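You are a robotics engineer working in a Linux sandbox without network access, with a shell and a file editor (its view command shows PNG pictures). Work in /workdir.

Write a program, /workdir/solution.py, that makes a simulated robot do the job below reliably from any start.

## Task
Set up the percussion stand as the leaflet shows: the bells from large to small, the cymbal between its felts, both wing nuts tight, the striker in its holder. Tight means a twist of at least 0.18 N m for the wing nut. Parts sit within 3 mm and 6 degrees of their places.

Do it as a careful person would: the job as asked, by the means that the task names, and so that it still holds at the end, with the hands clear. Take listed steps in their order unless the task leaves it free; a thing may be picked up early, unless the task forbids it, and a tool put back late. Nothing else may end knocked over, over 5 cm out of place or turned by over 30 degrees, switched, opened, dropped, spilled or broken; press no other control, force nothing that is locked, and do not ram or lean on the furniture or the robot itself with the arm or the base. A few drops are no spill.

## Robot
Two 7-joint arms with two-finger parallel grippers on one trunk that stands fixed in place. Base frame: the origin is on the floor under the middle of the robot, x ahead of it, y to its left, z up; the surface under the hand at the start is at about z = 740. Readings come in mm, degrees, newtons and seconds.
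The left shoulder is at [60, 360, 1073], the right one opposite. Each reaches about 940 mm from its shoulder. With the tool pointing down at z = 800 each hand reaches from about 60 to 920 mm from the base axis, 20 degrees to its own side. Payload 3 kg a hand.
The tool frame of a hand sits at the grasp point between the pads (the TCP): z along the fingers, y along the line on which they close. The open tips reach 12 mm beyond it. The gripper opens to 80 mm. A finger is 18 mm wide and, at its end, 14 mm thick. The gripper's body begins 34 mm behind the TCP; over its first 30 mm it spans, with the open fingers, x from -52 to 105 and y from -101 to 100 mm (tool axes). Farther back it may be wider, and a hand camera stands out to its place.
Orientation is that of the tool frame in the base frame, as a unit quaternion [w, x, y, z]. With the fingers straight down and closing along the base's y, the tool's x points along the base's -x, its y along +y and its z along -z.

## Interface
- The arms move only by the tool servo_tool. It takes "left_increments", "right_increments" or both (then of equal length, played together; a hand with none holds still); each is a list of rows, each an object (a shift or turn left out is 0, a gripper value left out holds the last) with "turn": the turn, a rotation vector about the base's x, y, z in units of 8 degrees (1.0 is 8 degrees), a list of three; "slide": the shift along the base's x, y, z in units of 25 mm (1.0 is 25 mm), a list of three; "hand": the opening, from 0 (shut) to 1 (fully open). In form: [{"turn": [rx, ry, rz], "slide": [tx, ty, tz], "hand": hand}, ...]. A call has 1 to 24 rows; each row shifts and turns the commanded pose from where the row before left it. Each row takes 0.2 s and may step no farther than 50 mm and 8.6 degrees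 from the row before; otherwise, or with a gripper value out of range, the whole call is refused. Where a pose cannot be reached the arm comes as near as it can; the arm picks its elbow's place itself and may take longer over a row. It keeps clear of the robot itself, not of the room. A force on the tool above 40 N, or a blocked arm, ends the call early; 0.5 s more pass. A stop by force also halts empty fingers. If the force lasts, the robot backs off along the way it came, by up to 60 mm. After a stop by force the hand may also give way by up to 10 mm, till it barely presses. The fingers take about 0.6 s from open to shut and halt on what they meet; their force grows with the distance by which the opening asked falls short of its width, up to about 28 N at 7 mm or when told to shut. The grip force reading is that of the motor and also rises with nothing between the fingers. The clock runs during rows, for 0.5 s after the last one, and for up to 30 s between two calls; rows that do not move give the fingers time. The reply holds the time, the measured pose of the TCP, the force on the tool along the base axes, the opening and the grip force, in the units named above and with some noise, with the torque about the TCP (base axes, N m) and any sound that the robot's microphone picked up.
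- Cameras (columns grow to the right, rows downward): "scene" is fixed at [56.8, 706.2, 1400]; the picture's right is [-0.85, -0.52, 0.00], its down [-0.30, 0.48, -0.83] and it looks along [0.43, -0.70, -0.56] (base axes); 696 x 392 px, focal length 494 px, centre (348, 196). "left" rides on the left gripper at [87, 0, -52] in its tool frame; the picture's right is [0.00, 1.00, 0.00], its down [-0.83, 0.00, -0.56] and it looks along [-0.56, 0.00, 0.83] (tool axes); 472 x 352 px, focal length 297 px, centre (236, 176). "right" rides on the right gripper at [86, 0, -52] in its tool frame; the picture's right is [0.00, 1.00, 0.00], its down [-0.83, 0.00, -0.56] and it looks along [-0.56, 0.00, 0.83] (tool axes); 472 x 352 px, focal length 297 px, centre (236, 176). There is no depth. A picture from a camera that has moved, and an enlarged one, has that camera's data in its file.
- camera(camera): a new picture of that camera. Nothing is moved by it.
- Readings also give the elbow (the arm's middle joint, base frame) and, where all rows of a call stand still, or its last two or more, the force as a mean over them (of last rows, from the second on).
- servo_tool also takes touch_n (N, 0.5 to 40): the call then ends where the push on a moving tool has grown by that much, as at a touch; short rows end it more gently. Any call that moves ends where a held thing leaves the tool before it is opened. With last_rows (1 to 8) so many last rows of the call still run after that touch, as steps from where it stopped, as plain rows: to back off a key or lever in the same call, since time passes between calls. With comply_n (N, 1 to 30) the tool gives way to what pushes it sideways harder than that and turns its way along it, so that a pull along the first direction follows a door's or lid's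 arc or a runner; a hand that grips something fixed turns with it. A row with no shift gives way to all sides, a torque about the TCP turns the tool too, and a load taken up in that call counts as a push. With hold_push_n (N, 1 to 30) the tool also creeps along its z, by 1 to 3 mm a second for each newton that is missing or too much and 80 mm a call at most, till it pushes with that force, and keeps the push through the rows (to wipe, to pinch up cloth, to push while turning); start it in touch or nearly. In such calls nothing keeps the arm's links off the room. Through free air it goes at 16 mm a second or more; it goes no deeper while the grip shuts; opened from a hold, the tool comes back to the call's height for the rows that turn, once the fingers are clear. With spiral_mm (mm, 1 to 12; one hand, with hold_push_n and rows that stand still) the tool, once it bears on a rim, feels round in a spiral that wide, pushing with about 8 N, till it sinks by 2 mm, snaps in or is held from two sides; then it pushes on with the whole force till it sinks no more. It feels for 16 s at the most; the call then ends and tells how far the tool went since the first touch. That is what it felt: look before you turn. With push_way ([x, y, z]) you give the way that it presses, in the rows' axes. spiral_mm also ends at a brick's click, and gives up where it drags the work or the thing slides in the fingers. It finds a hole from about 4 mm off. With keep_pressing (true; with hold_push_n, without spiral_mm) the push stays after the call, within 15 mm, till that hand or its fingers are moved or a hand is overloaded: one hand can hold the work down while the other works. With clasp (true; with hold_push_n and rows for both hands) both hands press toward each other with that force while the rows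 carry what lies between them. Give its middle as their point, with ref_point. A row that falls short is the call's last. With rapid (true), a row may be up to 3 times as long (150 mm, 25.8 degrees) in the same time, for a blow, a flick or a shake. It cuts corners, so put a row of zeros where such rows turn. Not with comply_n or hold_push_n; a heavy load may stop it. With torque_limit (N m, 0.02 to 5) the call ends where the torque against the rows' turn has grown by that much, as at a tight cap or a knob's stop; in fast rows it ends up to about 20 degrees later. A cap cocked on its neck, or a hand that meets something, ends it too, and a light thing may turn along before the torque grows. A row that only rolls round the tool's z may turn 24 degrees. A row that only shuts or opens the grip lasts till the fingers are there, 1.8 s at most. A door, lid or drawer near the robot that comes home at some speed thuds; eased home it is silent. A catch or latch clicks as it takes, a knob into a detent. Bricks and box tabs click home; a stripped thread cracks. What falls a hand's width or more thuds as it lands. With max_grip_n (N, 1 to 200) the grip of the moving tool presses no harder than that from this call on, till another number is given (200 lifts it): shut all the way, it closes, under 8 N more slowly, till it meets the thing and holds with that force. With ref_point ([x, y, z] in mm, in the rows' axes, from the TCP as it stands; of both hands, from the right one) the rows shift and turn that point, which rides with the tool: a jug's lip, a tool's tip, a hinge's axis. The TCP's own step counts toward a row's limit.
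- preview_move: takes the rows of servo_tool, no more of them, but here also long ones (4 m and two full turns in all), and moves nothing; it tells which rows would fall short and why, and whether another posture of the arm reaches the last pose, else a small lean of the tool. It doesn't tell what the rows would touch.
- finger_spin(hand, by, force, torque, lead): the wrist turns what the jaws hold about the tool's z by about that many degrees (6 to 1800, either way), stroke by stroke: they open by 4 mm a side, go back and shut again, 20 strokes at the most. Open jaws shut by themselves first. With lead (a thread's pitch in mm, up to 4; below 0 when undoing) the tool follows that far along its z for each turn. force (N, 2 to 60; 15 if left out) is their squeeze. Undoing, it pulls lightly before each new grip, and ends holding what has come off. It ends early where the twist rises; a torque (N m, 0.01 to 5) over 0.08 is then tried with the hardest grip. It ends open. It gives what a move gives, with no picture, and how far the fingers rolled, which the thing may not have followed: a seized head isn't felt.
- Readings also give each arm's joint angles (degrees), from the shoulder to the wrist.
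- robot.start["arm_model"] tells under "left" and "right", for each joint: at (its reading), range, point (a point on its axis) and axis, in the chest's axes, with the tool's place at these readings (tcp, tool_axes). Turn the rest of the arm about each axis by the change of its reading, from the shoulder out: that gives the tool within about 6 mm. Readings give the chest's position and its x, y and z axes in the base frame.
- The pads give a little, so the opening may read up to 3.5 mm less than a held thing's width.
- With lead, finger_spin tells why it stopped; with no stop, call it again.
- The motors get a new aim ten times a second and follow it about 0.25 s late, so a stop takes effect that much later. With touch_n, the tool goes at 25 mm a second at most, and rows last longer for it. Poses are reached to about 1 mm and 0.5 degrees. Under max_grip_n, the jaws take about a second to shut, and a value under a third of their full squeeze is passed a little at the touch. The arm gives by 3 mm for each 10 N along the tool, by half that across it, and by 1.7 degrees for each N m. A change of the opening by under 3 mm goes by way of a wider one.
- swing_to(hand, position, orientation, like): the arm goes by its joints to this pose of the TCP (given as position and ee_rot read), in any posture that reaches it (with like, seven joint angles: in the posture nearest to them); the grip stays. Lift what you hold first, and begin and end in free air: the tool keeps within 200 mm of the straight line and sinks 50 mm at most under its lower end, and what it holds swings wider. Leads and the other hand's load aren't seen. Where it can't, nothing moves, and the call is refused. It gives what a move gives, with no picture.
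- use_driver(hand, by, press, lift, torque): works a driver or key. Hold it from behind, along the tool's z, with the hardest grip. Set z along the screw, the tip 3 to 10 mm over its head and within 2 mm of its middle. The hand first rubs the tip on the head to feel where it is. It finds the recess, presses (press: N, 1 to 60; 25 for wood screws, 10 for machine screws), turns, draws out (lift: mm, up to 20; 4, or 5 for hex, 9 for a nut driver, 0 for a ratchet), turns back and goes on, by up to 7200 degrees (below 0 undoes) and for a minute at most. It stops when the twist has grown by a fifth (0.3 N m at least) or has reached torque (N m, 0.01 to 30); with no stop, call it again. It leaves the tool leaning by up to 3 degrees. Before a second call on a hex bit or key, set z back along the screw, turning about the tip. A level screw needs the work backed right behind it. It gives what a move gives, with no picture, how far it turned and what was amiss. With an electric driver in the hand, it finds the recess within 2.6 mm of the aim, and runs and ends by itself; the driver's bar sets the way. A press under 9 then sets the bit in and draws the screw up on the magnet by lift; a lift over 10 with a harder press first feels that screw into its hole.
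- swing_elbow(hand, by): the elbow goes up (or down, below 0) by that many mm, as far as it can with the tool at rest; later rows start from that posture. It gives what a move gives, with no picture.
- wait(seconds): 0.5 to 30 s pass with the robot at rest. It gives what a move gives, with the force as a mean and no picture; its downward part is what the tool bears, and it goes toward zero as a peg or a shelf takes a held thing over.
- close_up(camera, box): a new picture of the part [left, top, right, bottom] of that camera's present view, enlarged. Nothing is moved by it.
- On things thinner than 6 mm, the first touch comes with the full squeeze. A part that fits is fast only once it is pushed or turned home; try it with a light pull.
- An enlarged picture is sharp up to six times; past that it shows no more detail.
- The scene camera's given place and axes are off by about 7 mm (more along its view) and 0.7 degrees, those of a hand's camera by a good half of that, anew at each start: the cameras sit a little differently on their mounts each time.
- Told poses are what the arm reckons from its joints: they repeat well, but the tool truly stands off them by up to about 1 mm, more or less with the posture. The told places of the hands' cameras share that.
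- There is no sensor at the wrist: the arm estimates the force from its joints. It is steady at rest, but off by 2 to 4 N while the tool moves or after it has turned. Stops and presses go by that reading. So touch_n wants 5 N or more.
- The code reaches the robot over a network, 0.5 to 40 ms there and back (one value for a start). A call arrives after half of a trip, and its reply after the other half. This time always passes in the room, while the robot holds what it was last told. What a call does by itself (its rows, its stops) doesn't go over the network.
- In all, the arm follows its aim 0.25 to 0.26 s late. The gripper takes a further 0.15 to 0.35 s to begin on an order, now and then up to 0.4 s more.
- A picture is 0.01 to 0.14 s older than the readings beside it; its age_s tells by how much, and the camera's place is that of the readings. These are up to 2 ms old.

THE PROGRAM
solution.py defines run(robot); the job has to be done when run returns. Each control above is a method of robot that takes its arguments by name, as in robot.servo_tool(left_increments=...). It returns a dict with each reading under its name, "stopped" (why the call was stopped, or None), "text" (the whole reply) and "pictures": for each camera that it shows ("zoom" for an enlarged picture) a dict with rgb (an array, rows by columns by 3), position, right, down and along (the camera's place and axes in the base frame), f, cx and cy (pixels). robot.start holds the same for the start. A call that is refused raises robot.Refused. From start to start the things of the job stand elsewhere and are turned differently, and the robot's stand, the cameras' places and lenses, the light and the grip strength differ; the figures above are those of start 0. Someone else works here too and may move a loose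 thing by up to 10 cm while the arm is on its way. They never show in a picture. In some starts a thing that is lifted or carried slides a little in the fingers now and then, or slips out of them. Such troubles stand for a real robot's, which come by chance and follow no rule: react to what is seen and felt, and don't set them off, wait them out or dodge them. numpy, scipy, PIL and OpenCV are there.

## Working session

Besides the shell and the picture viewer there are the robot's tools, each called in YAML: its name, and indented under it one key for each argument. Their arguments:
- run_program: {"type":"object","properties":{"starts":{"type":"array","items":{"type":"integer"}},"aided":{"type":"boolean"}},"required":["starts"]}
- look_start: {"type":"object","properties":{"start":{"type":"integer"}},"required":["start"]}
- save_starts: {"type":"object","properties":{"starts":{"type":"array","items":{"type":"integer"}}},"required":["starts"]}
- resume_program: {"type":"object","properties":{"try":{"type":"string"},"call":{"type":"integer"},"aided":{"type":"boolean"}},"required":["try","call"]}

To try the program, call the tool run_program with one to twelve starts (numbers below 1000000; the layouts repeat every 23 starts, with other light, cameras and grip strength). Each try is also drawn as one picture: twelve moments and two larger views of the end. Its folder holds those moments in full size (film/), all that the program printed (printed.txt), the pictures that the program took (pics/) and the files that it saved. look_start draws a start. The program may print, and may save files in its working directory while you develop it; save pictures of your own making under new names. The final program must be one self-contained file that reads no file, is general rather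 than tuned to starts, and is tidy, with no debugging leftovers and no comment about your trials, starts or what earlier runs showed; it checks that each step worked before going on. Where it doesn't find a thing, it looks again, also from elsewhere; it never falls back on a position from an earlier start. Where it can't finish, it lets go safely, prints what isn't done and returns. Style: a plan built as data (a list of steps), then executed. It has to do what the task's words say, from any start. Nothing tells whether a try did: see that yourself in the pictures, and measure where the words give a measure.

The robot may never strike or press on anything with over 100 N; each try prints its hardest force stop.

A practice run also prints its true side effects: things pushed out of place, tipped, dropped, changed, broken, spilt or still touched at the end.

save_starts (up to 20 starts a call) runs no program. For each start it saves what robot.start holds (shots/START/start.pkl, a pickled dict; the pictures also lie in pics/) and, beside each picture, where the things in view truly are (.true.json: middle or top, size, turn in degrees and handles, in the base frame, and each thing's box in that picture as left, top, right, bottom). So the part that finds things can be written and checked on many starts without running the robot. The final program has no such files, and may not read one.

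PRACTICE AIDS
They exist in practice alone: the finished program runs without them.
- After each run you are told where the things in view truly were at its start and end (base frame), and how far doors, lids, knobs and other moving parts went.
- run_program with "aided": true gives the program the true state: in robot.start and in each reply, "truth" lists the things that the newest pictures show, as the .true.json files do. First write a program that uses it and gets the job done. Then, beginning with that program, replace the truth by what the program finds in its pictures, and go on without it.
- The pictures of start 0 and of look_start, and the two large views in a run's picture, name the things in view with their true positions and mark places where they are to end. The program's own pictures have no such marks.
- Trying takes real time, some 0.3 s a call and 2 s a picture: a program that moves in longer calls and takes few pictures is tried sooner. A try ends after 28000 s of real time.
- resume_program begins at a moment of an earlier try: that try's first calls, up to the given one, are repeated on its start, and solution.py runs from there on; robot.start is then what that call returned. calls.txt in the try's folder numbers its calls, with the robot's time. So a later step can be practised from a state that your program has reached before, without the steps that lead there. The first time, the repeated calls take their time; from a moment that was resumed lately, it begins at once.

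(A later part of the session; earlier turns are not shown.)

```bash
cd /workdir; cat src/10_geometry.py src/40_hand.py
```

```text
# ---------------------------------------------------------------- geometry

X, Y, Z = np.eye(3)
TABLE_Z = 740


def unit(vector):
    return vector / np.linalg.norm(vector, axis=-1, keepdims=True)


def flat(vector):
    """Length of a vector's level part."""
    return np.hypot(vector[..., 0], vector[..., 1])


def turn(degrees):
    """Rotation matrix of a rotation vector in degrees."""
    return Rotation.from_rotvec(degrees, degrees=True).as_matrix()


def turn_between(start, end):
    return Rotation.from_matrix(end @ start.T).as_rotvec(degrees=True)


def turn_onto(start, end):
    """The smallest rotation that takes one direction to another."""
    return Rotation.align_vectors([end], [start])[0].as_matrix()


def angle(one, other):
    return np.degrees(np.arccos(np.clip(one @ other, -1, 1)))


def heading(vector):
    return np.degrees(np.arctan2(vector[1], vector[0]))


def wrap(degrees, period=360):
    return (degrees + period / 2) % period - period / 2


def tool_axes(yaw=0, pitch=0):
    """Fingers down with the camera on the robot's side; a positive pitch raises the camera."""
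    return turn(Z * yaw) @ turn(Y * pitch) @ np.diag([-1.0, 1.0, -1.0])


class Pose:
    """A place `p` and three axes, the columns of `R`."""

    def __init__(self, p, R=None):
        self.p = np.array(p, float)
        self.R = np.eye(3) if R is None else R

    def __matmul__(self, other):
        return Pose(self.at(other.p), self.R @ other.R)

    def at(self, local):
        return np.asarray(local, float) @ self.R.T + self.p

    def local(self, points):
        return (points - self.p) @ self.R

    def inverse(self):
        return Pose(-self.p @ self.R, self.R.T)

    def shifted(self, by):
        return Pose(self.p + by, self.R)

    @property
    def axis(self):
        return self.R[:, 2]


class Shape:
    """A turned body, described by the edges that a camera sees of it.

    rims: (radius, z, face), edges between the wall and an end that faces up (1), down (-1) or is absent (0).
    holes: (radius, z, face), circles within an end.
    walls: profiles of (radius, z), bottom to top.
    creases: (from, to, normal, normal), straight edges between two flat faces.
    """

    def __init__(self, rims=(), holes=(), walls=(), creases=()):
        self.rims, self.holes, self.creases = rims, holes, creases
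        self.walls = [np.array(wall, float) for wall in walls]
        ends = [np.hypot(r, z) for r, z, _ in rims] + [np.hypot(*wall.T).max() for wall in self.walls]
        self.reach = max(ends + [np.linalg.norm(crease[0]) for crease in creases])

    def edges(self, eye):
        """Points and tangents of the edges seen from `eye`, all in the body's frame."""
        points, tangents = [], []
        facing = np.arctan2(eye[1], eye[0])
        for circles, count, has_wall in ((self.rims, 48, True), (self.holes, 32, False)):
            a = facing + (np.arange(count) + 0.5) * 2 * np.pi / count
            out = np.c_[np.cos(a), np.sin(a), 0 * a]
            for radius, z, face in circles:
                ring = out * radius + Z * z
                sight = unit(eye - ring)
                seen = (face * sight[:, 2] > 0.08) | (has_wall & ((sight * out).sum(1) > 0))
                points.append(ring[seen])
                tangents.append(np.cross(Z, out[seen]))
        for wall in self.walls:
            run = np.r_[0, np.cumsum(np.hypot(*np.diff(wall, axis=0).T))]
            side_on = flat(eye) / np.linalg.norm(eye)
            count = int(np.clip(10 * run[-1] * side_on / wall[:, 0].max(), 0, 24)) if len(wall) == 2 else 24
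            stations = (np.arange(count) + 0.5) * run[-1] / max(count, 1)
            r, z = (np.interp(stations, run, column) for column in wall.T)
            dr, dz = (np.interp(stations, run, np.gradient(column, run)) for column in wall.T)
            cosine = (r + dr / np.maximum(dz, 1e-6) * (eye[2] - z)) / max(flat(eye), 1e-6)
            seen = np.abs(cosine) < 1
            for side in (1, -1):
                a = facing + side * np.arccos(cosine[seen])
                out = np.c_[np.cos(a), np.sin(a), 0 * a]
                limb = out * r[seen, None] + Z * z[seen, None]
                points.append(limb)
                tangents.append(unit(np.cross(out * dz[seen, None] - Z * dr[seen, None], eye - limb)))
        for start, end, *normals in self.creases:
            if max(normal @ (eye - start) for normal in normals) > 0:
                count = max(2, int(np.linalg.norm(np.cross(end - start, unit(eye))) / 1.3))
                points.append(start + np.outer((np.arange(count) + 0.5) / count, end - start))
                tangents.append(np.tile(unit(end - start), (count, 1)))
        return np.vstack(points), np.vstack(tangents)

# ---------------------------------------------------------------- hands

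FULL_OPENING = 80


class Trouble(Exception):
    """Something did not go as it should."""


class Hand:
    """One arm with its gripper and camera."""

    def __init__(self, robot, side, readings):
        self.robot, self.side, self.readings = robot, side, readings
        self.sign = 1 if side == "left" else -1
        self.shoulder = np.add(readings["chest position"], robot.start["arm_model"][side]["point"][0])
        self.mount = np.zeros(6)
        self.bias = np.zeros(3)  # where this hand sees the stand, from where the scene has it
        self.aim = self.pose
        self.lens = self.picture()
        self.lens_tool = self.pose

    def reading(self, name):
        return np.array(self.readings[f"{self.side}_{name}"], float)

    @property
    def pose(self):
        return Pose(self.reading("position"), Rotation.from_quat(np.roll(self.reading("ee_rot"), -1)).as_matrix())

    @property
    def opening(self):
        return float(self.reading("opening"))

    @property
    def camera(self):
        """The camera's pose in the tool frame."""
        self.lens.remount(self.mount)
        return self.lens_tool.inverse() @ Pose(self.lens.eye, self.lens.axes.T)

    def call(self, control, **arguments):
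        reply = getattr(self.robot, control)(**arguments)
        self.readings.update(reply)
        return reply

    def middle_yaw(self, place):
        """The yaw at which the wrist is in the middle of its range."""
        return heading(place - self.shoulder) - 45 * self.sign

    def yaw(self, pose):
        """The pose's yaw, counted within the wrist's own range."""
        middle = self.middle_yaw(pose.p)
        return middle + wrap(heading(pose.R[:, 1]) - 90 - middle)

    def path(self, start, goals, step, roll=8):
        """Poses along straight lines through the goals, `step` mm and `roll` degrees apart at most."""
        poses = []
        for a, b in zip([start, *goals], goals):
            swing = self.yaw(b) - self.yaw(a)
            lean = turn_between(a.R, turn(-Z * swing) @ b.R)
            count = int(max(np.linalg.norm(b.p - a.p) / step, np.linalg.norm(lean + Z * swing) / roll)) + 1
            for t in np.arange(1, count + 1) / count:
                poses.append(Pose(a.p + t * (b.p - a.p), turn(Z * swing * t) @ turn(lean * t) @ a.R))
        return poses

    def rows(self, poses):
        return [{"slide": ((b.p - a.p) / 25).tolist(), "turn": (turn_between(a.R, b.R) / 8).tolist()}
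                for a, b in zip([self.aim, *poses], poses)]

    def move(self, *goals, step=40, roll=8, opening=None, **options):
        """Moves through the goals; tells whether it went the whole way."""
        poses = self.path(self.aim, goals, step, roll)
        for first in range(0, len(poses), 24):
            leg = poses[first:first + 24]
            rows = self.rows(leg)
            if opening is not None:
                rows[0]["hand"] = min(opening / FULL_OPENING, 1)
            reply = self.call("servo_tool", **{f"{self.side}_increments": rows}, **options)
            if reply["stopped"]:
                self.aim = self.pose
                return False
            self.aim = leg[-1]
        return True

    def can_follow(self, poses):
        reply = self.robot.preview_move(**{f"{self.side}_increments": self.rows(poses[::-1][::len(poses) // 24 + 1][::-1])})
        return "fall short" not in reply["text"]

    def settle(self, point, place):
        """Nudges the tool till that point of it stands right over the place, against the joints' friction."""
        for gain in (1, 0.5, 0.5, 0.4, 0.4, 0.4):
            self.move(self.aim.shifted(gain * (place - self.pose.at(point))), step=3)
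            note("settle", self.pose.at(point) - place)
            if flat(place - self.pose.at(point)) < 0.45:
                return

    @property
    def contorted(self):
        """Whether the elbow has wandered far to a side."""
        _, lean, twist = self.reading("joint angles")[:3]
        return abs(twist) > 60 or abs(lean * twist) > 1800

    def unwind(self):
        """Takes up a posture with the elbow on top where the hand is aimed at."""
        like = [-heading(self.aim.p - self.shoulder), -27, 0, 140, 0, 65, 8]
        self.call("swing_to", hand=self.side, position=self.aim.p.tolist(), like=like,
                  orientation=np.roll(Rotation.from_matrix(self.aim.R).as_quat(), 1).tolist())

    def set_opening(self, opening):
        self.move(self.aim, opening=opening)

    def rest(self):
        self.call("wait", seconds=0.5)

    def twist(self):
        """The torque on the tool about the vertical, at rest."""
        self.rest()
        return self.reading("wrist_torque")[2]

    def picture(self):
        return Picture(self.robot.camera(camera=self.side)["pictures"][self.side], self.mount)

    def enlarged(self, box):
        reply = self.robot.close_up(camera=self.side, box=[int(round(edge)) for edge in box])
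        return Picture(reply["pictures"]["zoom"], self.mount)

    def pixels(self, points):
        """Where points appear in this hand's whole picture."""
        self.lens.remount(self.mount)
        return self.lens.project(self.lens_tool.at(self.pose.local(points)))

    def hides(self, place):
        """Whether the open fingers stand before that place in the picture."""
        u, v = self.pixels(place) / self.lens.size
        return v > 0.71 and abs(u - 0.5) > 0.21

    def close_up(self, points, margin):
        """An enlarged picture of the points with `margin` mm around them."""
        size = self.lens.size
        around = margin * np.array([X, -X, Y, -Y]) @ (self.pose @ self.camera).R.T
        pixels = self.pixels(np.reshape(points, (-1, 1, 3)) + around).reshape(-1, 2)
        low, high = np.clip(pixels.min(0), 0, size), np.clip(pixels.max(0), 0, size)
        half = size / 2 * np.clip(((high - low) / size).max(), 1 / 6, 1)
        middle = np.clip((low + high) / 2, half, size - half)
        return self.enlarged([*(middle - half), *(middle + half)])

    def look_at(self, shape, pose, margin):
        return self.close_up(pose.at(shape.edges(pose.local((self.pose @ self.camera).p))[0]), margin)

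    def facing(self, target, distance, axes, slant=(0, 0)):
        """The tool pose that shows the target from that distance, `slant` off the picture's middle."""
        return Pose(target - axes @ self.camera.at(unit(np.r_[slant, 1.0]) * distance), axes)

    def stretch(self, pose):
        """Distance from the shoulder to the wrist, and the wrist's roll from the middle of its range."""
        back = pose.p - 207 * pose.axis - self.shoulder
        along = back @ pose.axis
        across = back - along * pose.axis
        roll = wrap(heading(across @ pose.R) - 180 + 45 * self.sign)
        return np.hypot(along, np.linalg.norm(across) - 88), roll

    def wrist(self, pose):
        """Points round the wrist's housings, behind the gripper."""
        across = unit(np.cross(pose.axis, (self.shoulder - pose.p) * [1, 1, 0]))
        return Pose(pose.p, np.c_[np.cross(across, pose.axis), across, pose.axis]).at(WRIST)

    def reaches(self, pose):
        span, roll = self.stretch(pose)
        return 222 < span < 708 and abs(roll) < 152
```

```bash
cd /workdir; cat src/70_mover.py src/80_finder.py; cat dev/t9.py dev/t10.py dev/vv.py
```

```text
# ---------------------------------------------------------------- getting about


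class Mover:
    """Moves one hand at a time over the scene."""

    def __init__(self, robot):
        readings = dict(robot.start)
        self.robot = robot
        self.left, self.right = (Hand(robot, side, readings) for side in ("left", "right"))
        self.hand = None  # the hand at work
        self.held = None
        self.scene = None

    @property
    def hands(self):
        """Both hands, the one at work first."""
        return [self.right, self.left] if self.hand is self.right else [self.left, self.right]

    @property
    def ceiling(self):
        """The height above which nothing of the kit stands."""
        mounted = self.scene.mounted if self.scene else ()
        return TABLE_Z + (180 if any(step.kind is NUT for step in mounted) else 168)

    def use(self, hand):
        """Puts that hand to work in an easy posture, and parks the other."""
        if self.hand is not hand:
            self.hand = self.right if hand is self.left else self.left
            self.park()
            self.hand = hand
        if hand.contorted:
            self.park()

    def park(self):
        hand = self.hand
        aside = Pose(hand.shoulder + [350, 190 * hand.sign, 30], tool_axes(25 * hand.sign))
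        self.glide(*self.route(aside), step=45)
        hand.unwind()
        self.arrive(aside, 1.5)

    def route(self, goal):
        """Up, across and down to the goal, over everything that stands on the board."""
        hand = self.hand
        bulk = np.vstack([hand_points(hand.opening), *([self.held.skin()] if self.held else [])])
        hang = max(-(bulk @ pose.R[2]).min() for pose in [hand.aim, *hand.path(hand.aim, [goal], 100, 15)])
        ends = [Pose([*pose.p[:2], max(pose.p[2], self.ceiling + hang)], pose.R) for pose in (hand.aim, goal)]
        return [*ends, goal]

    def travel(self, goal, opening=None):
        hand = self.hand
        up, *onward = self.route(goal)
        if opening is not None and up.p[2] > hand.aim.p[2] + 1:
            self.glide(up, step=45)
        self.glide(up, *onward, step=30 if self.held else 45, opening=opening)
        self.arrive(goal, 2.5)

    def arrive(self, goal, within):
        """Makes up for what the hand is off the goal after a move through free air."""
        hand = self.hand
        off = np.linalg.norm(hand.pose.p - goal.p)
        if off > within or np.linalg.norm(turn_between(hand.pose.R, goal.R)) > 0.9:
            note("resync", hand.pose.p - goal.p, turn_between(hand.pose.R, goal.R))
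            hand.aim = hand.pose
            if off > 7:
                raise Trouble("the arm fell short")
            self.glide(goal)

    def glide(self, *goals, **options):
        """A move on which nothing should be met."""
        if not self.hand.move(*goals, **options):
            raise Trouble(f"a move ended early ({self.hand.readings['stopped']})")

    def can_travel(self, goal):
        return self.hand.can_follow(self.hand.path(self.hand.aim, self.route(goal), 90, 25))

    def viewpoint(self, hand, target, distance, axes, slant):
        """A pose in free air that shows the target from at least that distance, or None."""
        for away in range(distance, distance + 200, 10):
            tool = hand.facing(target, away, axes, slant)
            points = tool.at(hand_points(FULL_OPENING))
            if hand.reaches(tool) and points[:, 2].min() > self.ceiling:
                if not self.scene or self.scene.from_fixtures(points) > 25:
                    return tool
        return None

    def look(self, hands, target, distance, attitudes, opening=FULL_OPENING, slant=(0, -0.15)):
        """Turns a camera on the target in the first (yaw, pitch) that a hand reaches; tells whether one does."""
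        for hand, attitude in itertools.product(hands, attitudes):
            tool = self.viewpoint(hand, target, distance, tool_axes(*attitude), slant)
            if tool:
                self.use(hand)
                self.travel(tool, opening)
                hand.rest()
                return True
        return False

    def overlook(self, hands, target, yaw=0):
        return self.look(hands, target, 420, [(yaw, pitch) for pitch in (26, 18, 10, 2, -6)])

    def look_closely(self, target, yaw, opening=FULL_OPENING):
        outward = heading(target - self.hand.shoulder)
        if not self.look(self.hands, target, 150, [(yaw, 0), (yaw, 20), (outward, 0), (outward, -15)], opening):
            raise Trouble("no hand gets a view")

# ---------------------------------------------------------------- finding things

CALIBRATION_VIEWS = [  # yaw, pitch, and where in the picture the mark is to be
    (0, 15, (0, -0.1)), (-20, 30, (-0.5, -0.35)), (-60, 5, (0.5, -0.35)), (-75, 0, (-0.3, 0)), (-35, -12, (0, 0.2)),
    (0, -12, (0, -0.4)), (15, 28, (0.5, 0.1)), (45, 0, (-0.5, 0.1)), (35, 15, (0.3, -0.4)), (0, 0, (0, 0)),
    (25, -15, (0.4, 0)), (-10, -22, (-0.5, 0)), (-45, -18, (-0.4, -0.35)), (-20, -20, (0.5, -0.3))]
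SEARCH_VIEWS = [(620, 180), (520, 330), (520, 0), (720, 330), (450, -150)]  # in the base frame
SURVEY_VIEWS = [  # x and y in the stand's frame, and yaw
    (-70, 130, 0), (-70, -180, 0), (-20, -60, 35), (-20, 60, -35), (20, 240, 20), (-100, -420, -20), (-170, -20, 0)]
UPRIGHT = (0.05, 0.05, 0.05)
OFF_COLOUR = 0.6  # what a fit in the wrong colour is worth: the light may tint a part


class Finder(Mover):
    """Finds the stand and the parts with the hands' cameras."""

    def spots(self, z):
        """Places in the hand's view where something small may be, the most striking first."""
        hand, found, places = self.hand, [], []
        for corner in itertools.product((0, 0.45), (0, 0.3)):
            found += busy_spots(hand.enlarged([*corner * hand.lens.size, *np.add(corner, 0.55) * hand.lens.size]), z)
        for _, place in sorted(found, key=lambda spot: -spot[0]):
            if all(flat(place - other) > 12 for other in places) and not hand.hides(place):
                places.append(place)
        return places

    def find_stand(self):
        """Finds the holder with the two rods in line with it; gives the stand's rough pose."""
        hand, z = self.left, TABLE_Z + 38
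        for x, y in SEARCH_VIEWS:
            if not self.overlook([hand], np.array([x, y, z])):
                continue
            whole = hand.picture()
            swept = [sweep(whole, HOLDER, Pose(place), 15) for place in self.spots(z)]
            for _, guess in sorted(swept, key=lambda entry: -entry[0])[:12]:
                seen, holder = match(hand.look_at(HOLDER, guess, 15), HOLDER, [guess], 12, (9, 9, 20, 0.5, 0.5, 0.1))
                if seen < SURE:
                    continue
                stand = max((Pose(holder.p - axes @ HOLDER_AT, axes) for axes in turn(np.outer(np.arange(0, 360, 0.5), Z))),
                            key=lambda stand: support(whole, POST, Pose(stand.at(POST_AT)))
                            + support(whole, LONG_ROD, Pose(stand.at(BELL_ROD.top))))
                post = Pose(stand.at(POST_AT))
                also, _ = match(hand.look_at(POST, post, 15), POST, [post], 12, (9, 9, 9, 0.5, 0.5, 0.1))
                note("stand", seen, also, holder.p)
                if also > SEEN and seen + also > 2.2 * SURE:
                    return stand
        raise Trouble("the stand is not to be seen")

    def calibrate(self, hand, shape, place):
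        """Finds how the camera sits on the hand from views of one mark; gives the mark's place."""
        self.use(hand)
        pictures = []
        for yaw, pitch, (right, down) in CALIBRATION_VIEWS:
            axes = tool_axes((yaw + 10) * hand.sign + heading(place - hand.shoulder), pitch)
            tool = self.viewpoint(hand, place, 140, axes, (right * hand.sign, down))
            if tool and len(pictures) < 10:
                self.travel(tool)
                hand.rest()
                pictures.append(hand.look_at(shape, Pose(place), 16))
        for within in (22, 4, 2, 2):
            fits = [(picture, *match(picture, shape, [Pose(place)], within, (20, 20, 20, *UPRIGHT))) for picture in pictures]
            good = [(picture, pose) for picture, seen, pose in fits if seen > SEEN]
            if len(good) < 5:
                raise Trouble("too few views show the stand")
            hand.mount, place, gaps = fit_mount(*zip(*good))
            note("mount", hand.side, hand.mount, place, gaps, np.array([fit[1] for fit in fits]))
            for picture in pictures:
                picture.remount(hand.mount)
        if np.median(gaps) > 0.8:
            raise Trouble("the views of the stand disagree")
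        return place

    def locate_stand(self):
        """Measures the stand's pose as the left hand sees it, and calibrates both cameras on the stand."""
        self.scene = None
        rough = self.find_stand()
        self.scene = Scene(rough)
        both = self.left.close_up(rough.at([HOLDER_AT, POST_AT]), 35)
        holder = self.calibrate(self.left, HOLDER, rough.at(HOLDER_AT))
        both.remount(self.left.mount)
        ends = [match(both, shape, [Pose(holder + rough.R @ (at - HOLDER_AT))], 6, (9, 9, 0.1, *UPRIGHT), level=True)[1].p
                for shape, at in ((HOLDER, HOLDER_AT), (POST, POST_AT))]
        axes = turn(Z * (heading(ends[0] - ends[1]) - 90))
        self.scene = Scene(Pose(holder - axes @ HOLDER_AT, axes))
        post = self.scene.stand.at(POST_AT)
        self.right.bias = self.calibrate(self.right, POST, post) - post
        note("stand at", self.scene.stand.p, heading(axes[:, 0]), self.right.bias, ends[0] - holder, ends[1] - post)
        if np.linalg.norm(self.right.bias) > 7:
            raise Trouble("the hands disagree on where the stand is")

    def fit_resting(self, picture, kind, place, ways, within):
        """The part as it best fits the picture, resting in one of those ways near the place."""
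        ground = self.scene.ground(place) + self.hand.bias[2]
        poses = [onto_level(picture, Pose(place, axes), ground + height) for axes, height in ways]
        tilt = 3 if kind is STRIKER else 0.1
        seen, pose = match(picture, kind.shape, poses, within, (9, 9, 1, tilt, tilt, 9), level=True)
        step_up = self.scene.ground(pose.p - self.hand.bias) - self.scene.ground(place)
        if seen > GLIMPSED and step_up:
            pose = refine([picture], kind.shape, onto_level(picture, pose, pose.p[2] + step_up), (9, 9, 1, tilt, tilt, 9))
            seen = support(picture, kind.shape, pose)
        return Part(kind, pose, seen)

    def identify(self, whole, place):
        """The part that best fits what lies at a spot."""
        near, fits = self.hand.close_up(place, 42), []
        for kind in dict.fromkeys(step.kind for step in PLAN if step not in self.scene.mounted):
            picture = near if kind.shape.reach < 40 else whole
            if picture is near or not self.all_found([kind]):
                fits.append(self.fit_resting(picture, kind, place, rests(kind), 8 + kind.shape.reach))
                if fits[-1].support > GLIMPSED and not colour_fits(picture, kind, fits[-1].pose):
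                    fits[-1].support *= OFF_COLOUR
        note("spot", place.round(), [(part.kind.name, round(part.support, 2)) for part in fits if part.support > 0.35])
        return max(fits, key=lambda part: part.support)

    def all_found(self, kinds):
        return all(sum(part.support > SURE for part in self.scene.of_kind(kind)) == self.scene.wanted(kind) for kind in kinds)

    def survey(self, kinds):
        """Looks over the table, from one side after another, till the parts of those kinds are found."""
        scene, views = self.scene, list(SURVEY_VIEWS)
        if scene.stand.local(self.hand.pose.p)[1] < -25:
            views[:2] = views[1::-1]
        for x, y, yaw in views:
            target = scene.stand.at([x, y, 0])
            if self.all_found(kinds) or not self.overlook(sorted(self.hands, key=lambda hand: -hand.sign * y), target, yaw):
                continue
            whole = self.hand.picture()
            for place in self.spots(target[2] + 10):
                if not self.all_found(kinds) and flat(place - target) < 300 and not scene.explains(place, whole.eye):
                    part = self.identify(whole, place)
                    if part.support > SEEN:
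                        scene.add(part)
            for part in [part for part in scene.loose if part.kind in kinds and part.support < SURE]:
                with contextlib.suppress(Trouble):
                    self.look_closely(part.pose.p, yaw)
                    self.recheck(part, 14)
        note("survey", [(part.kind.name, round(part.support, 2), part.pose.p.round().tolist(), round(angle(part.pose.axis, Z))) for part in scene.loose if part.kind in kinds])

    def recheck(self, part, within):
        """Measures the loose part again from where the hand is; gives how far it is from where it was thought to be."""
        kind, before = part.kind, part.pose
        picture = self.hand.look_at(kind.shape, before, within)
        ways = sorted(rests(kind), key=lambda way: kind.unlikeness(way[0], before.R))
        ways = [way for way in ways if kind.unlikeness(way[0], ways[0][0]) < 0.05]
        now = self.fit_resting(picture, kind, before.p, ways, within)
        if now.support < PLAIN:  # it may lean on something
            for start in (now.pose, before):
                pose = refine([picture], kind.shape, start, (9, 9, 9, 20, 20, 20), windows=(3, 2, 1.5, 0.9, 0.5, 0.3))
                seen = support(picture, kind.shape, pose)
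                if seen > max(now.support, SURE) + 0.14 and -3 < pose.p[2] - now.pose.p[2] < 28:
                    now = Part(kind, pose, seen)
        note("recheck", kind.name, now.support, now.pose.p, now.pose.p - before.p, now.pose.axis)
        if now.support < (SEEN if kind in (NUT, STRIKER, CYMBAL) else SURE):
            partly_hidden = kind in (STRIKER, CYMBAL) and part.support > SURE and now.support > GLIMPSED
            if partly_hidden and flat(now.pose.p - before.p) < 4:
                return np.zeros(3)
            self.scene.loose.remove(part)
            raise Trouble(f"the {kind.name} is no longer where it was")
        part.pose, part.support = now.pose, max(part.support, now.support)
        return now.pose.p - before.p

    def sight_guide(self, step):
        """Measures the end that the step's part has to meet, and brings the hand's bias up to date by it."""
        hand = self.hand
        shape, pose = self.scene.guide(step)
        pose = pose.shifted(hand.bias)
        picture = hand.look_at(shape, pose, 6)
        steep = unit(picture.eye - pose.p)[2] > 0.4
        freedom = (1, 1, 0.1, *UPRIGHT) if steep else (0.2, 1, 0.7, *UPRIGHT)
        seen, found = match(picture, shape, [pose], 4, freedom, turn(Z * heading(pose.p - picture.eye)), steep)
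        note("guide", step, seen, found.p, found.p - pose.p)
        if seen < (SEEN if flat(found.p - pose.p) > 2.5 else GLIMPSED):
            raise Trouble(f"the {step.peg.name} is not where it was")
        hand.bias = hand.bias + (found.p - pose.p) * [1, 1, 0]

    def sight_on_peg(self, step):
        """The best fit of the step's part on its peg, as the hand sees it now."""
        kind, bias = step.kind, self.hand.bias
        seat, entry = self.scene.seat(step).p + bias, self.scene.entry(step) + bias
        picture = self.hand.close_up([seat, entry], kind.shape.reach + 4)
        turns = [axes for axes, _ in rests(kind)[:None if kind is NUT else 1] if axes[2, 2] > 0.9]
        poses = [Pose(seat + Z * up, axes) for up in (0, *np.arange(-6, entry[2] - seat[2] + 1)) for axes in turns]
        starts = [max(some, key=lambda pose: support(picture, kind.shape, pose)) for some in (poses[:len(turns)], poses)]
        play = 6 if kind is STRIKER else 2
        seen, pose = max((match(picture, kind.shape, [start], play, (play / 3, play / 3, 2, 2, 2, 9)) for start in starts),
                         key=lambda fit: fit[0])
        sight = (pose.p - picture.eye) / flat(pose.p - picture.eye)
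        pose = pose.shifted(sight * (sight[:2] @ (seat - pose.at(Z * kind.mouth))[:2]))
        aside = flat(pose.at(Z * kind.mouth) - seat)
        note("inspect", step, seen, pose.p - seat, aside, angle(pose.axis, Z))
        return Part(kind, pose, seen if aside < 4.5 else 0)

    def find_on_peg(self, step, least=GLIMPSED):
        """The step's part where it sits on its peg, or None. Low views from the front tell its height."""
        needed, sightings = 2 if step.kind is STRIKER else 1, []  # from one side, the striker might stand before its holder
        for yaw in (0, -45, 35):
            if self.look(self.hands, self.scene.seat(step).p, 170, [(yaw, -14), (yaw, -7), (yaw, 0)], slant=(0, 0.1)):
                sightings.append(self.sight_on_peg(step))
            if sum(part.support > SEEN for part in sightings) >= needed:
                break
        if sum(part.support > least for part in sightings) < needed:
            return None
        return max(sightings, key=lambda part: part.support)
from lib import *
def toolof(p): return Pose(p.data['tcp'],Rotation.from_quat(p.data['quat']).as_matrix())
if __name__=='__main__':
    p=load('../runs/021_start42/0797.pkl'); tool=toolof(p); held=Pose((.3,0,7.5),tool_axes())
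    poses=[tool@Pose(0*X,turn(Y*8*c))@held for c in range(-4,5)]
    print([round(sweep(p,SLEEVE.shape,q,(2.5,9))[0],2) for q in poses])
    s,q=match(p,SLEEVE.shape,poses,(2.5,9),(6,3,6,1,8,.1),tool.R); print(s,(tool.inverse()@q).p,(tool.inverse()@q).axis)
    for f,zs in(('021_start40/0964',(750,754)),('021_start40/0887',(750,754)),('021_start40/0883',(750,754))):
        p=load(f'../runs/{f}.pkl')
        for z in zs:
            g=p.on_level(p.size/2,z); s,q=match(p,WASHER.shape,[Pose(g)],14,(9,9,1,.1,.1,9),level=True); print(f,z,round(s,2),q.p)
from t9 import *
p=load('../runs/022_start42/0668.pkl'); tool=toolof(p); held=Pose((.3,0,7.8),tool_axes())
s,q=match(p,SLEEVE.shape,[tool@held],2.5,(6,3,6,1,8,.1),tool.R); print(s,(tool.inverse()@q).p,(tool.inverse()@q).axis)
s,q=match(p,SLEEVE.shape,[tool@held],2.5,(1,3,1,1,1,.1),tool.R); print(s,(tool.inverse()@q).p,(tool.inverse()@q).axis)
TIP=Shape(rims=[(2.7,0,-1)],walls=[[(2.7,0),(2.7,14)]]); ims=[]
for f,c,t in(('34/0882',(-4.25,-1.11,53.72),1.99),('34/0876',(-1.41,-.72,52.75),-1.84),('44/0875',(.58,-1.62,51.03),-1.79),('48/1116',(1.61,-.52,50.84),-3.31)):
    p=load(f'../runs/022_start{f}.pkl'); tool=toolof(p); tip=np.array(c)+[-67.5*np.radians(t),0,67.5]
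    s,q=match(p,TIP,[Pose(tool.at(tip))],(3,12),(3,3,.1,*UPRIGHT),level=True); print(f,round(s,2),tip,tool.local(q.p),q.p-tool.at(tip)); ims.append(draw(p,[(TIP,q)]))
sheet(ims,scale=.5)
from lib import *
ims=[]
for a in sys.argv[1:]:
    r,n=a.split('/'); run=glob.glob('/workdir/runs/'+r.replace('_','_start'))[0]
    f=max(f for f in glob.glob(run+'/[0-9]*.pkl') if int(f[-8:-4])<=int(n))
    ims.append(draw(load(f),[],r+' '+f[-8:-4]))
sheet(ims,cols=4,scale=.6)
```

```bash
cd /workdir/dev; python vv.py 025_40/984 025_40/985 025_26/861 025_26/862 025_32/891 025_32/892; for s in 40 27 42 32; do echo "=== $s"; awk '/STEP.*striker/{f=1} f' ../runs/025_start$s/log.txt | grep -aE '^# [0-9]+ ' | cut -c1-150 | grep -B2 -A4 -E 'push' | tail -n +7 | head -16; done
```

```text
=== 40
# 992 feel [ 0.5  0.6 -0.1] -0.10 [ 0.7 -0.5  6.1]
# 993 feel [-1.6  0.  -0.2] -0.20 [-0.1 -0.9  5.8]
--
# 1013 feel [ 0.9  1.9 -0.2] -0.20 [-0.1 -1.7  5.1]
# 1014 feel [-2.9 -1.5 -2.8] -2.80 [-0.3 -0.7  1.6]
# 1015 push [734.83 199.37 830.5 ] -0.41 [-1.4 -1.9  1. ]
# 1020 inspect striker on the holder 0.33 [  0.22   5.86 -10.25] 6.44 0.57
# 1023 inspect striker on the holder 0.03 [3.4  3.57 5.56] 4.93 0.00
# 1026 inspect striker on the holder 0.09 [-3.53  4.91 -3.69] 6.05 0.00
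# 1034 spot [800. 248. 758.] []
=== 27
# 892 feel [ 1.   1.2 -0.3] -0.30 [-2.3  0.8  6.3]
# 893 feel [-1.  -0.2 -0.3] -0.30 [-1.6  0.2  7.3]
--
# 915 feel [ 2.8 -1.5 -0.5] -0.50 [-0.6 -0.5  5.6]
# 916 feel [-1.4  3.  -3.4] -3.41 [-1.6 -0.4  1.5]
# 917 push [590.17 203.43 831.97] 0.98 [0.7 1.9 0. ]
# 922 inspect striker on the holder 0.29 [  0.14   4.83 -12.1 ] 5.99 1.02
# 925 inspect striker on the holder 0.06 [4.06 4.36 3.2 ] 5.96 0.00
# 928 inspect striker on the holder 0.13 [-3.36  4.51 -6.13] 5.62 0.00
# 936 spot [665. 264. 758.] [('striker', 0.46)]
--
# 968 held striker 0.28 [-43.97  -0.    11.77] [ 0. -0.  0.] [-57.14  -0.22] 4.40
# 969 set down striker [444.73  -1.1  755.44] 5.00 [ 0.98 -0.21  0.01]
# 971 push [444.87  -2.12 755.68] 0.24 [0.1 1.9 0.7]
# 977 guide striker on the holder 0.85 [591.74 200.64 792.99] [0.21 0.18 0.  ]
# 981 recheck striker 0.67 [445.37  -2.6  754.46] [ 0.5  -0.48 -1.22] [ 0.98 -0.21  0.02]
=== 42
# 912 feel [ 0.7  1.7 -0.1] -0.10 [-1.6 -1.7  3.8]
# 913 feel [-0.9 -0.2  0. ] 0.00 [-1.   0.3  4.5]
--
# 933 feel [ 1.4  2.9 -0.3] -0.30 [-0.2 -0.8  4.9]
# 934 feel [-3.  -0.8 -3.5] -3.50 [-0.4 -0.4 -1.4]
# 935 push [584.12 302.38 831.49] 0.23 [-2.4 -0.8  2. ]
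# 940 inspect striker on the holder 0.38 [ 0.04 -0.6   6.99] 0.15 0.38
# 943 inspect striker on the holder 0.06 [3.45 3.63 1.36] 5.01 0.00
# 946 inspect striker on the holder 0.16 [-3.3   4.48 -3.62] 5.56 0.00
# 954 spot [652. 349. 758.] [('striker', 0.52)]
--
# 966 held striker 0.40 [-57.06  -0.69  14.53] [-1.98 -0.69 -1.41] [57.    1.27] 12.10
# 967 set down striker [441.99  61.64 755.62] 5.00 [-0.83  0.56  0.01]
# 969 push [441.83  61.95 756.01] 0.40 [ 0.9 -0.3  2. ]
# 975 guide striker on the holder 0.83 [588.45 303.64 793.27] [0.21 0.04 0.  ]
# 979 recheck striker 0.81 [450.83  59.96 755.11] [ 9.   -1.99 -0.91] [-0.85  0.52  0.02]
=== 32
# 904 feel [ 0.4  1.1 -0.1] -0.10 [-0.9  0.4  5.1]
# 905 feel [-1.4 -0.5 -0.1] -0.10 [-0.4  1.5  5.6]
--
# 922 feel [ 2.   0.9 -0.4] -0.40 [-2.1  1.1  6.3]
# 923 feel [-2.6  2.1 -3.1] -3.10 [0.5 0.4 1.4]
# 924 push [689.15 157.11 832.56] -0.01 [-2.2  0.9  0.5]
# 929 inspect striker on the holder 0.28 [  0.22   4.88 -11.4 ] 6.07 1.06
# 932 inspect striker on the holder 0.06 [2.42 2.55 0.71] 3.51 0.00
# 935 inspect striker on the holder 0.13 [-3.64  4.9  -5.48] 6.10 0.00
# 943 spot [765. 218. 760.] []
--
# 1203 held striker 0.28 [-44.39   0.    11.83] [0. 0. 0.] [-57.22   0.44] 4.40
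# 1204 set down striker [545.42 -27.14 758.53] 5.00 [ 0.84 -0.54  0.04]
# 1206 push [545.57 -26.26 757.91] -0.62 [-0.7 -1.2  1. ]
# 1213 guide striker on the holder 0.84 [690.12 153.78 791.71] [0.02 0.28 0.  ]
# 1217 recheck striker 0.69 [543.15 -25.6  753.21] [-2.41  0.65 -4.7 ] [ 0.83 -0.55  0.02]
```

View /workdir/pics/m.png

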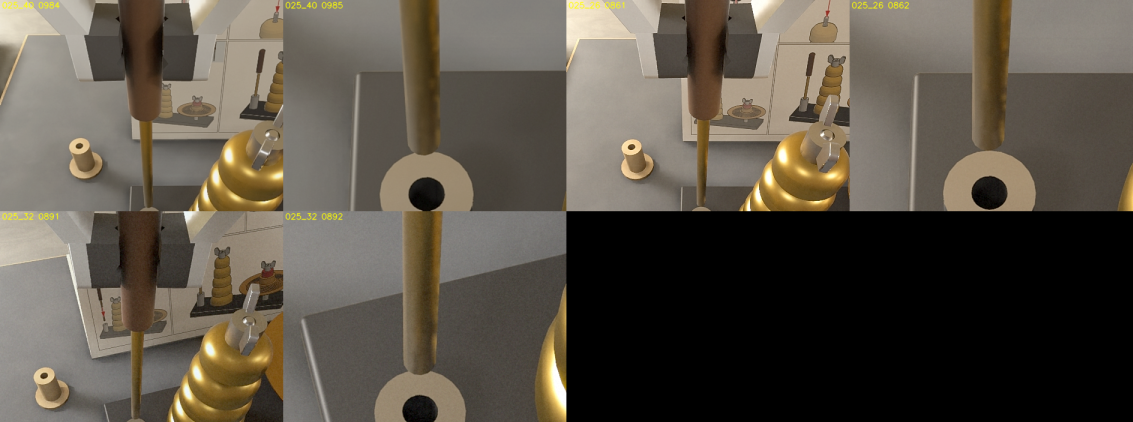

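```bash
cd /workdir; cat src/50_scene.py src/60_plan.py
```

```text
# ---------------------------------------------------------------- room to move


def box_skin(low, high, pace):
    """Points on the faces of a box."""
    grid = np.stack(np.meshgrid(*(np.linspace(a, b, int((b - a) / pace) + 2) for a, b in zip(low, high))), -1)
    return grid[((grid == low) | (grid == high)).any(-1)]


FINGER = np.vstack([box_skin((-9, 0, -10), (9, 14, 12), 4), box_skin((-10, 9, -18), (10, 23, -6), 5),
                    box_skin((-10, 14, -34), (10, 26, -18), 5)])
HAND_BODY = np.vstack([
    box_skin((-19, -100, -60), (19, 100, -34), 6), box_skin((-26, -101, -105), (26, 100, -60), 9),
    box_skin((-52, -18, -80), (-28, 18, -40), 6), box_skin((-44, -44, -200), (44, 44, -105), 12),
    box_skin((-30, -100, -145), (30, 100, -105), 14),
    Pose((91, 0, -64), turn(Y * -34)).at(box_skin((-15, -15, -14), (15, 15, 14), 6)),
    Pose((55, 0, -82), turn(Y * -22)).at(box_skin((-30, -7, -6), (30, 7, 6), 6))])
WRIST = np.vstack([box_skin((-45, -50, -260), (35, 50, -155), 14), box_skin((35, -125, -260), (140, 125, -155), 14)])
RELEASE_PLAY = 10


def hand_points(opening):
    finger = FINGER + Y * opening / 2
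    return np.vstack([finger, finger * [1, -1, 1], HAND_BODY])


def beyond(*excess):
    """Signed distance to a body, from how far the points lie beyond each of its bounds."""
    return np.sqrt(sum(np.maximum(one, 0) ** 2 for one in excess)) + np.minimum(np.max(excess, axis=0), 0)


def from_box(points, low, high):
    return beyond(*(np.maximum(start - x, x - end) for x, start, end in zip(points.T, low, high)))


def from_drum(points, radius, low, high):
    x, y, z = points.T
    return beyond(np.sqrt(x * x + y * y) - radius, np.maximum(low - z, z - high))


@dataclass(eq=False)
class Part:
    """A part with its pose: in the base frame, or in the tool frame while it is held."""

    kind: Kind
    pose: Pose
    support: float = 1

    @property
    def lies(self):
        return abs(self.pose.axis[2]) < 0.7

    @property
    def width(self):
        """Of a held part: its width between the fingers."""
        if self.kind is STRIKER and self.pose.inverse().p[2] < 12:
            return SHAFT_WIDTH
        return WING_SPAN if self.kind is NUT and abs(self.pose.R[1, 0]) > 0.8 else self.kind.grip_width

    @property
    def slant(self):
        """Of a held part: the tool's pitch at which it is upright."""
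        return np.degrees(np.arctan2(self.pose.axis[0], -self.pose.axis[2]))

    def righted(self):
        """Of a held part without a top of its own: the same, with the end nearer to the wrist as its top."""
        if self.kind.reversible and self.pose.axis[2] > 0:
            return Part(self.kind, Pose(self.pose.p, self.pose.R @ turn(X * 180)))
        return self

    def distance(self, points):
        local, top = self.pose.local(points), self.kind.height / 2
        if self.kind is CYMBAL:
            return np.minimum(from_drum(local, 22, -top, top), from_drum(local, 75, -top, -4))
        body = from_drum(local, self.kind.radius, -top, top)
        return np.minimum(body, from_box(local, (-19.5, -2, -2), (19.5, 2, 15.5))) if self.kind is NUT else body

    def skin(self):
        a = np.linspace(0, 2 * np.pi, int(self.kind.radius) + 4)
        levels = np.linspace(-0.5, 0.5, int(self.kind.height / 12) + 2) * self.kind.height
        return self.pose.at(np.vstack([self.kind.radius * np.c_[np.cos(a), np.sin(a), 0 * a] + Z * z for z in levels]))


class Scene:
    """What stands where. The fixed things are boxes in the stand's frame, with a little to spare."""

    TABLE = (-250, -2000, -100), (450, 700, -8)
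    BOARD = (-226, -331, -20), (306, 291, 0)
    PLATE = (-48, -133, -10), (48, 133, 15)
    BIN = (-210, 315, -10), (28, 520, 62)
    SHIRTS = (-170, 340, -10), (300, 520, 75)
    CLOTH = (-10, -600, -10), (290, -375, 85)
    LEAFLET = (0, -290, 0), (200, 130, 305)
    LEAFLET_AT = Pose((104, 0, 0), turn(Y * 30))

    def __init__(self, stand):
        self.stand = stand
        self.loose = []
        self.mounted = {}
        self.props = []  # what the washer and the striker stand on, as (foot, radius, height)

    def ground(self, place):
        """The height of what a loose thing would rest on there."""
        local = self.stand.local(place)[:2]
        tops = [high[2] for low, high in (self.BOARD, self.PLATE) if ((local > low[:2]) & (local < high[:2])).all()]
        return self.stand.p[2] + max(tops, default=self.TABLE[1][2])

    def above_ground(self, points):
        local = self.stand.local(points)
        return min(from_box(local, *box).min() for box in (self.TABLE, self.BOARD, self.PLATE))

    def from_fixtures(self, points):
        local = self.stand.local(points)
        gaps = [from_box(local, *box) for box in (self.BIN, self.SHIRTS, self.CLOTH)]
        gaps.append(from_box(self.LEAFLET_AT.local(local), *self.LEAFLET))
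        gaps += [from_drum(local - top, radius, -200, 0) for top, radius in
                 ((BELL_ROD.top, 3), (CYMBAL_ROD.top, 3), (STRIKER_HOLDER.top, 9), (POST_AT - Z * 21.4, 8))]
        return min(gap.min() for gap in gaps)

    def clearance(self, points, apart_from=None):
        """The least distance from the points to anything but the ground, up to 40 mm."""
        gaps = [40, self.from_fixtures(points)]
        gaps += [from_drum(points - foot, radius, 0, height).min() for foot, radius, height in self.props]
        low, high = points.min(0), points.max(0)
        for part in (*self.loose, *self.mounted.values()):
            if part is not apart_from and from_box(part.pose.p, low, high) < part.kind.shape.reach + 40:
                gaps.append(part.distance(points).min())
        return min(gaps)

    def spares_wrist(self, hand, tool):
        """Whether the wrist of a hand that leans far over keeps clear of everything."""
        points = hand.wrist(tool)
        return angle(tool.axis, -Z) < 18 or min(self.clearance(points), self.above_ground(points)) > 7

    def explains(self, place, eye):
        """Whether the line of sight through the place meets something known, or misses the table."""
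        sight = place + np.outer(np.arange(-20, 160, 4), (eye - place) / (eye - place)[2])
        if self.above_ground(sight) > 3 or self.from_fixtures(sight) < 1:
            return True
        known = [part for part in (*self.loose, *self.mounted.values()) if part.support > SURE]
        return any(part.distance(sight).min() < 3 for part in known)

    def seat(self, step):
        """Where the step's part belongs."""
        below = sum(other.kind.rise for other in PLAN[:PLAN.index(step)] if other.peg is step.peg)
        return Pose(self.stand.at([*step.peg.top[:2], step.peg.floor + below - step.kind.mouth]))

    def entry(self, step):
        """Where the middle of the step's part is as it meets its peg."""
        return self.stand.at(step.peg.top) - Z * step.kind.mouth

    def mount(self, step):
        self.mounted[step] = Part(step.kind, self.seat(step))

    def guide(self, step):
        """The end that the step's part has to meet: its shape and its pose."""
        if step.over_sleeve:
            sleeve = next(other for other in PLAN if other.kind is SLEEVE)
            return SLEEVE_END, self.seat(sleeve).shifted(Z * SLEEVE.height / 2)
        return step.peg.end, Pose(self.stand.at(step.peg.top))

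    def wanted(self, kind):
        """How many parts of that kind are still to be mounted."""
        return sum(step.kind is kind and step not in self.mounted for step in PLAN)

    def of_kind(self, kind):
        """The loose parts of that kind, first the sure ones that the growing stack would get in the way of."""
        peg = self.stand.at([step.peg.top for step in PLAN if step.kind is kind][-1])
        return sorted((part for part in self.loose if part.kind is kind),
                      key=lambda part: (part.support < SURE, flat(part.pose.p - peg)))

    def add(self, part):
        """Takes note of a loose part, unless better sightings claim its place or its kind."""
        sightings, self.loose = sorted([*self.loose, part], key=lambda other: -other.support), []
        for one in sightings:
            apart = all(min(other.distance(one.pose.p), one.distance(other.pose.p)) > 2
                        for other in (*self.loose, *self.mounted.values()))
            if apart and len(self.of_kind(one.kind)) < self.wanted(one.kind):
                self.loose.append(one)

    def note_props(self):
        for part in self.loose:
            foot = part.pose.at(-Z * (part.kind.height / 2 + PROP_HEIGHT))
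            sizes = {WASHER: [(12, PROP_HEIGHT)], STRIKER: [(15, PROP_HEIGHT), (8, 33)]}.get(part.kind, [])
            self.props += [(foot, *size) for size in sizes]


def rests(kind):
    """The ways in which a part can lie, as (axes, height of its middle)."""
    if kind is NUT:
        return [(turn(Z * yaw), kind.height / 2) for yaw in range(0, 180, 8)]
    if kind is STRIKER:
        return [(np.eye(3), kind.height / 2 + PROP_HEIGHT)] + [(turn(Z * yaw) @ turn(Y * 90), kind.radius) for yaw in range(0, 360, 3)]
    ways = [(np.eye(3), kind.height / 2)]
    if kind is WASHER:
        ways.append((np.eye(3), kind.height / 2 + PROP_HEIGHT))
    if kind in (SPACER, SLEEVE, FELT):
        ways += [(turn(Z * yaw) @ turn(Y * 90), kind.radius) for yaw in range(0, 180, 8)]
    if kind in BELLS:
        ways.append((turn(Y * 180), kind.height / 2))
    return ways

# ---------------------------------------------------------------- choosing grips


@dataclass
class Grip:
    hand: Hand
    part: Part
    tool: Pose
    play: float  # how much wider than the part the fingers come down

    @property
    def held(self):
        """The part as it will sit in the tool frame."""
        return Part(self.part.kind, self.tool.inverse() @ self.part.pose).righted()

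    @property
    def opening(self):
        return self.held.width + self.play


def lean_cost(degrees):
    return abs(degrees) / 2.5 + degrees ** 2 / 200


def awkwardness(hand, tool):
    """A cost for a tool pose: low with the fingers down and the arm at ease."""
    span, roll = hand.stretch(tool)
    yaw = wrap(heading(tool.R[:, 1]) - 90 - heading(tool.p - hand.shoulder) / 2)
    return lean_cost(angle(tool.axis, -Z)) + abs(yaw) / 15 + max(0, span - 670, 290 - span) / 6 + max(0, abs(roll) - 130)


def crampedness(clearance):
    return 60 / min(clearance, 20) - 3


def cheapest_first(options, examine):
    """Yields the options, given as (cost, option), that pass; `examine` gives (further cost, result) or None."""
    passed = []
    for cost, option in [*sorted(options, key=lambda entry: entry[0]), (np.inf, None)]:
        passed.sort(key=lambda entry: entry[0])
        while passed and passed[0][0] <= cost:
            yield passed.pop(0)[1]
        outcome = option is not None and examine(option)
        if outcome:
            passed.append((cost + outcome[0], outcome[1]))


def approaches(part):
    """The tool poses in which the fingers would close on the part."""
    kind, pose = part.kind, part.pose
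    if part.lies:
        turns = [tool_axes(heading(pose.axis) + yaw, pitch) for yaw in (0, 180) for pitch in range(-55, 46, 5)]
        return [Pose(pose.at(Z * along) + Z * max(0, 1.5 - kind.radius - (FINGER @ axes[2]).min()), axes)
                for along in kind.side_grips for axes in turns]
    lean = turn_onto(Z, pose.axis * np.sign(pose.axis[2]))
    yaws = heading(pose.R[:, 0]) + np.add.outer((0, 180), (0, -22, 22, 90)).ravel() if kind is NUT else range(-180, 180, 5)
    return [Pose(pose.p + lean @ Z * kind.grip_z, lean @ tool_axes(yaw, pitch))
            for yaw in yaws for pitch in (0, -6, -10, -13, -16, -20, -28, 20, 35)]


def grips(scene, hands, part, surcharge=lambda grip: lean_cost(grip.held.slant)):
    """Yields the ways in which a hand can take hold of the part as it lies, best first."""

    def examine(grip):
        points = grip.tool.at(hand_points(grip.opening))
        lift = next((up for up in np.arange(0, 7, 0.5) if scene.above_ground(points + Z * up) > 0.9), None)
        if lift is None or scene.above_ground(grip.tool.at(HAND_BODY) + Z * lift) < 4:
            return None
        grip.tool = grip.tool.shifted(Z * lift)
        clearance = min(scene.clearance(points + Z * lift, apart_from=part), part.distance(grip.tool.at(HAND_BODY)).min())
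        extra = surcharge(grip) if clearance > 1.5 and scene.spares_wrist(grip.hand, grip.tool) else None
        return None if extra is None else (crampedness(clearance) + lift / 3 + extra, grip)

    def cost(grip):
        held = grip.held.pose
        across_wings = abs(held.R[1, 0]) if part.kind is NUT else 0
        off_centre = abs(held.inverse().p[2] - part.kind.height / 4) ** 0.5 if part.lies else 0
        other_hand = hands.index(grip.hand)
        return awkwardness(grip.hand, grip.tool) + 32 / grip.play + 12 * across_wings + 2 * off_centre + 3 * other_hand

    options = [Grip(hand, part, tool, play) for tool in approaches(part) for hand in hands for play in (16, 8)
               if hand.reaches(tool) and hand.reaches(Pose([*tool.p[:2], max(TABLE_Z + 160, tool.p[2] + 40)], tool.R))]
    return cheapest_first([(cost(grip), grip) for grip in options], examine)


def holding_upright(held, place, yaw):
    """The tool pose that has the held part upright with its middle at that place."""
    axes = tool_axes(yaw, held.slant)
    axes = turn_onto(axes @ held.pose.axis, Z) @ axes
    return Pose(place - axes @ held.pose.p, axes)


def lowest_level(scene, held, step, yaw):
    """How far down its peg the hand can take the held part's middle."""
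    seat, entry = scene.seat(step), scene.entry(step)
    points = holding_upright(held, entry, yaw).at(hand_points(held.width + RELEASE_PLAY))
    for down in np.arange(0, entry[2] - seat.p[2] + 3, 3):
        if min(scene.clearance(points - Z * down), scene.above_ground(points - Z * down)) < 1:
            return max(entry[2] - down + 5, seat.p[2])
    return seat.p[2]


def dockings(scene, hand, held, step):
    """Yields the yaws at which the hand can bring the held part onto its peg, best first."""
    entry = scene.entry(step)

    def examine(yaw):
        lowest = lowest_level(scene, held, step, yaw)
        if lowest > max(entry[2] - THREAD_LENGTH - 4, scene.seat(step).p[2] + 8):
            return None
        tool = holding_upright(held, np.r_[entry[:2], lowest], yaw)
        if not scene.spares_wrist(hand, tool):
            return None
        return crampedness(max(1, scene.clearance(tool.at(HAND_BODY[flat(HAND_BODY) > 30])))), yaw

    tools = {yaw: holding_upright(held, entry, yaw) for yaw in range(-180, 180, 15)}
    return cheapest_first([(awkwardness(hand, tool), yaw) for yaw, tool in tools.items()
                           if all(hand.reaches(tool.shifted(Z * up)) for up in (-25, 60))], examine)


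def direct_grips(scene, hands, part, step):
    """Yields the grips that take the part to its place in one go, best first."""
    costs = {}

    def surcharge(grip):
        hand, held = grip.hand, grip.held
        key = hand.side, round(held.slant), *held.pose.p.round()
        if key not in costs:
            usable = abs(held.slant) < {NUT: 5, STRIKER: 75}.get(part.kind, 22)
            yaw = next(dockings(scene, hand, held, step), None) if usable else None
            costs[key] = None if yaw is None else awkwardness(hand, holding_upright(held, scene.entry(step), yaw))
        return costs[key]

    return grips(scene, hands, part, surcharge)


def free_places(scene, hands, hand, held, axes):
    """Yields tool poses that set the held part down on the board with room all round, the tool leaning as in `axes`."""
    skin = (held.skin() - held.pose.p) @ axes.T
    front = Scene.BOARD[0][0] + flat(skin).max() + 12

    def examine(tool):
        points = tool.at(hand_points(held.width + RELEASE_PLAY))
        clearance = min(scene.clearance(points), scene.above_ground(tool.at(HAND_BODY)))
        tool = tool.shifted(Z * max(0, 0.5 - scene.above_ground(points)))
        return (crampedness(clearance), tool) if clearance > 4 and scene.spares_wrist(hand, tool) else None

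    options = []
    for x, y in itertools.product(np.arange(front, -100, 20), range(-250, 250, 20)):
        place = scene.stand.at([x, y, -skin[:, 2].min()])
        room = scene.clearance(skin + place)
        stretch = max(awkwardness(either, Pose(place, tool_axes())) for either in hands)
        for turned in turn(np.outer(range(0, 360, 30), Z)) @ axes if room > 8 else ():
            tool = Pose(place + hand.bias - turned @ held.pose.p, turned)
            if hand.reaches(tool) and hand.reaches(tool.shifted(Z * 150)):
                options.append((awkwardness(hand, tool) / 2 + stretch + 400 / room + (x - front) / 15, tool))
    return cheapest_first(options, examine)


def in_the_way(scene, hands, part):
    """A loose neighbour that can be taken away and without which a hand gets at the part, or else the nearest one."""
    near = sorted((other for other in scene.loose if other is not part and other.kind is not STRIKER
                   and other.distance(part.pose.p) < 70 and any(grips(scene, hands, other))),
                  key=lambda other: other.distance(part.pose.p))
    for other in near:
        without = copy.copy(scene)
        without.loose = [one for one in scene.loose if one is not other]
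        if any(grips(without, hands, part)):
            return other
    return near[0] if near else None


def hemmed_in(scene, hands):
    """The loose parts to which the stand will leave no easy way by the time that they are needed."""
    later, unused, parts = Scene(scene.stand), list(scene.loose), []
    for step in PLAN:
        part = next((part for part in scene.of_kind(step.kind) if part in unused), None)
        if part:
            unused.remove(part)
            grip = next(grips(later, hands, part), None)
            easy = grip and later.clearance(grip.tool.at(HAND_BODY)) > 4 and grip.held.width == part.kind.grip_width
            if not easy and later.mounted and flat(part.pose.p - scene.stand.p) < 200:
                parts.append(part)
        later.mount(step)
    return parts
```

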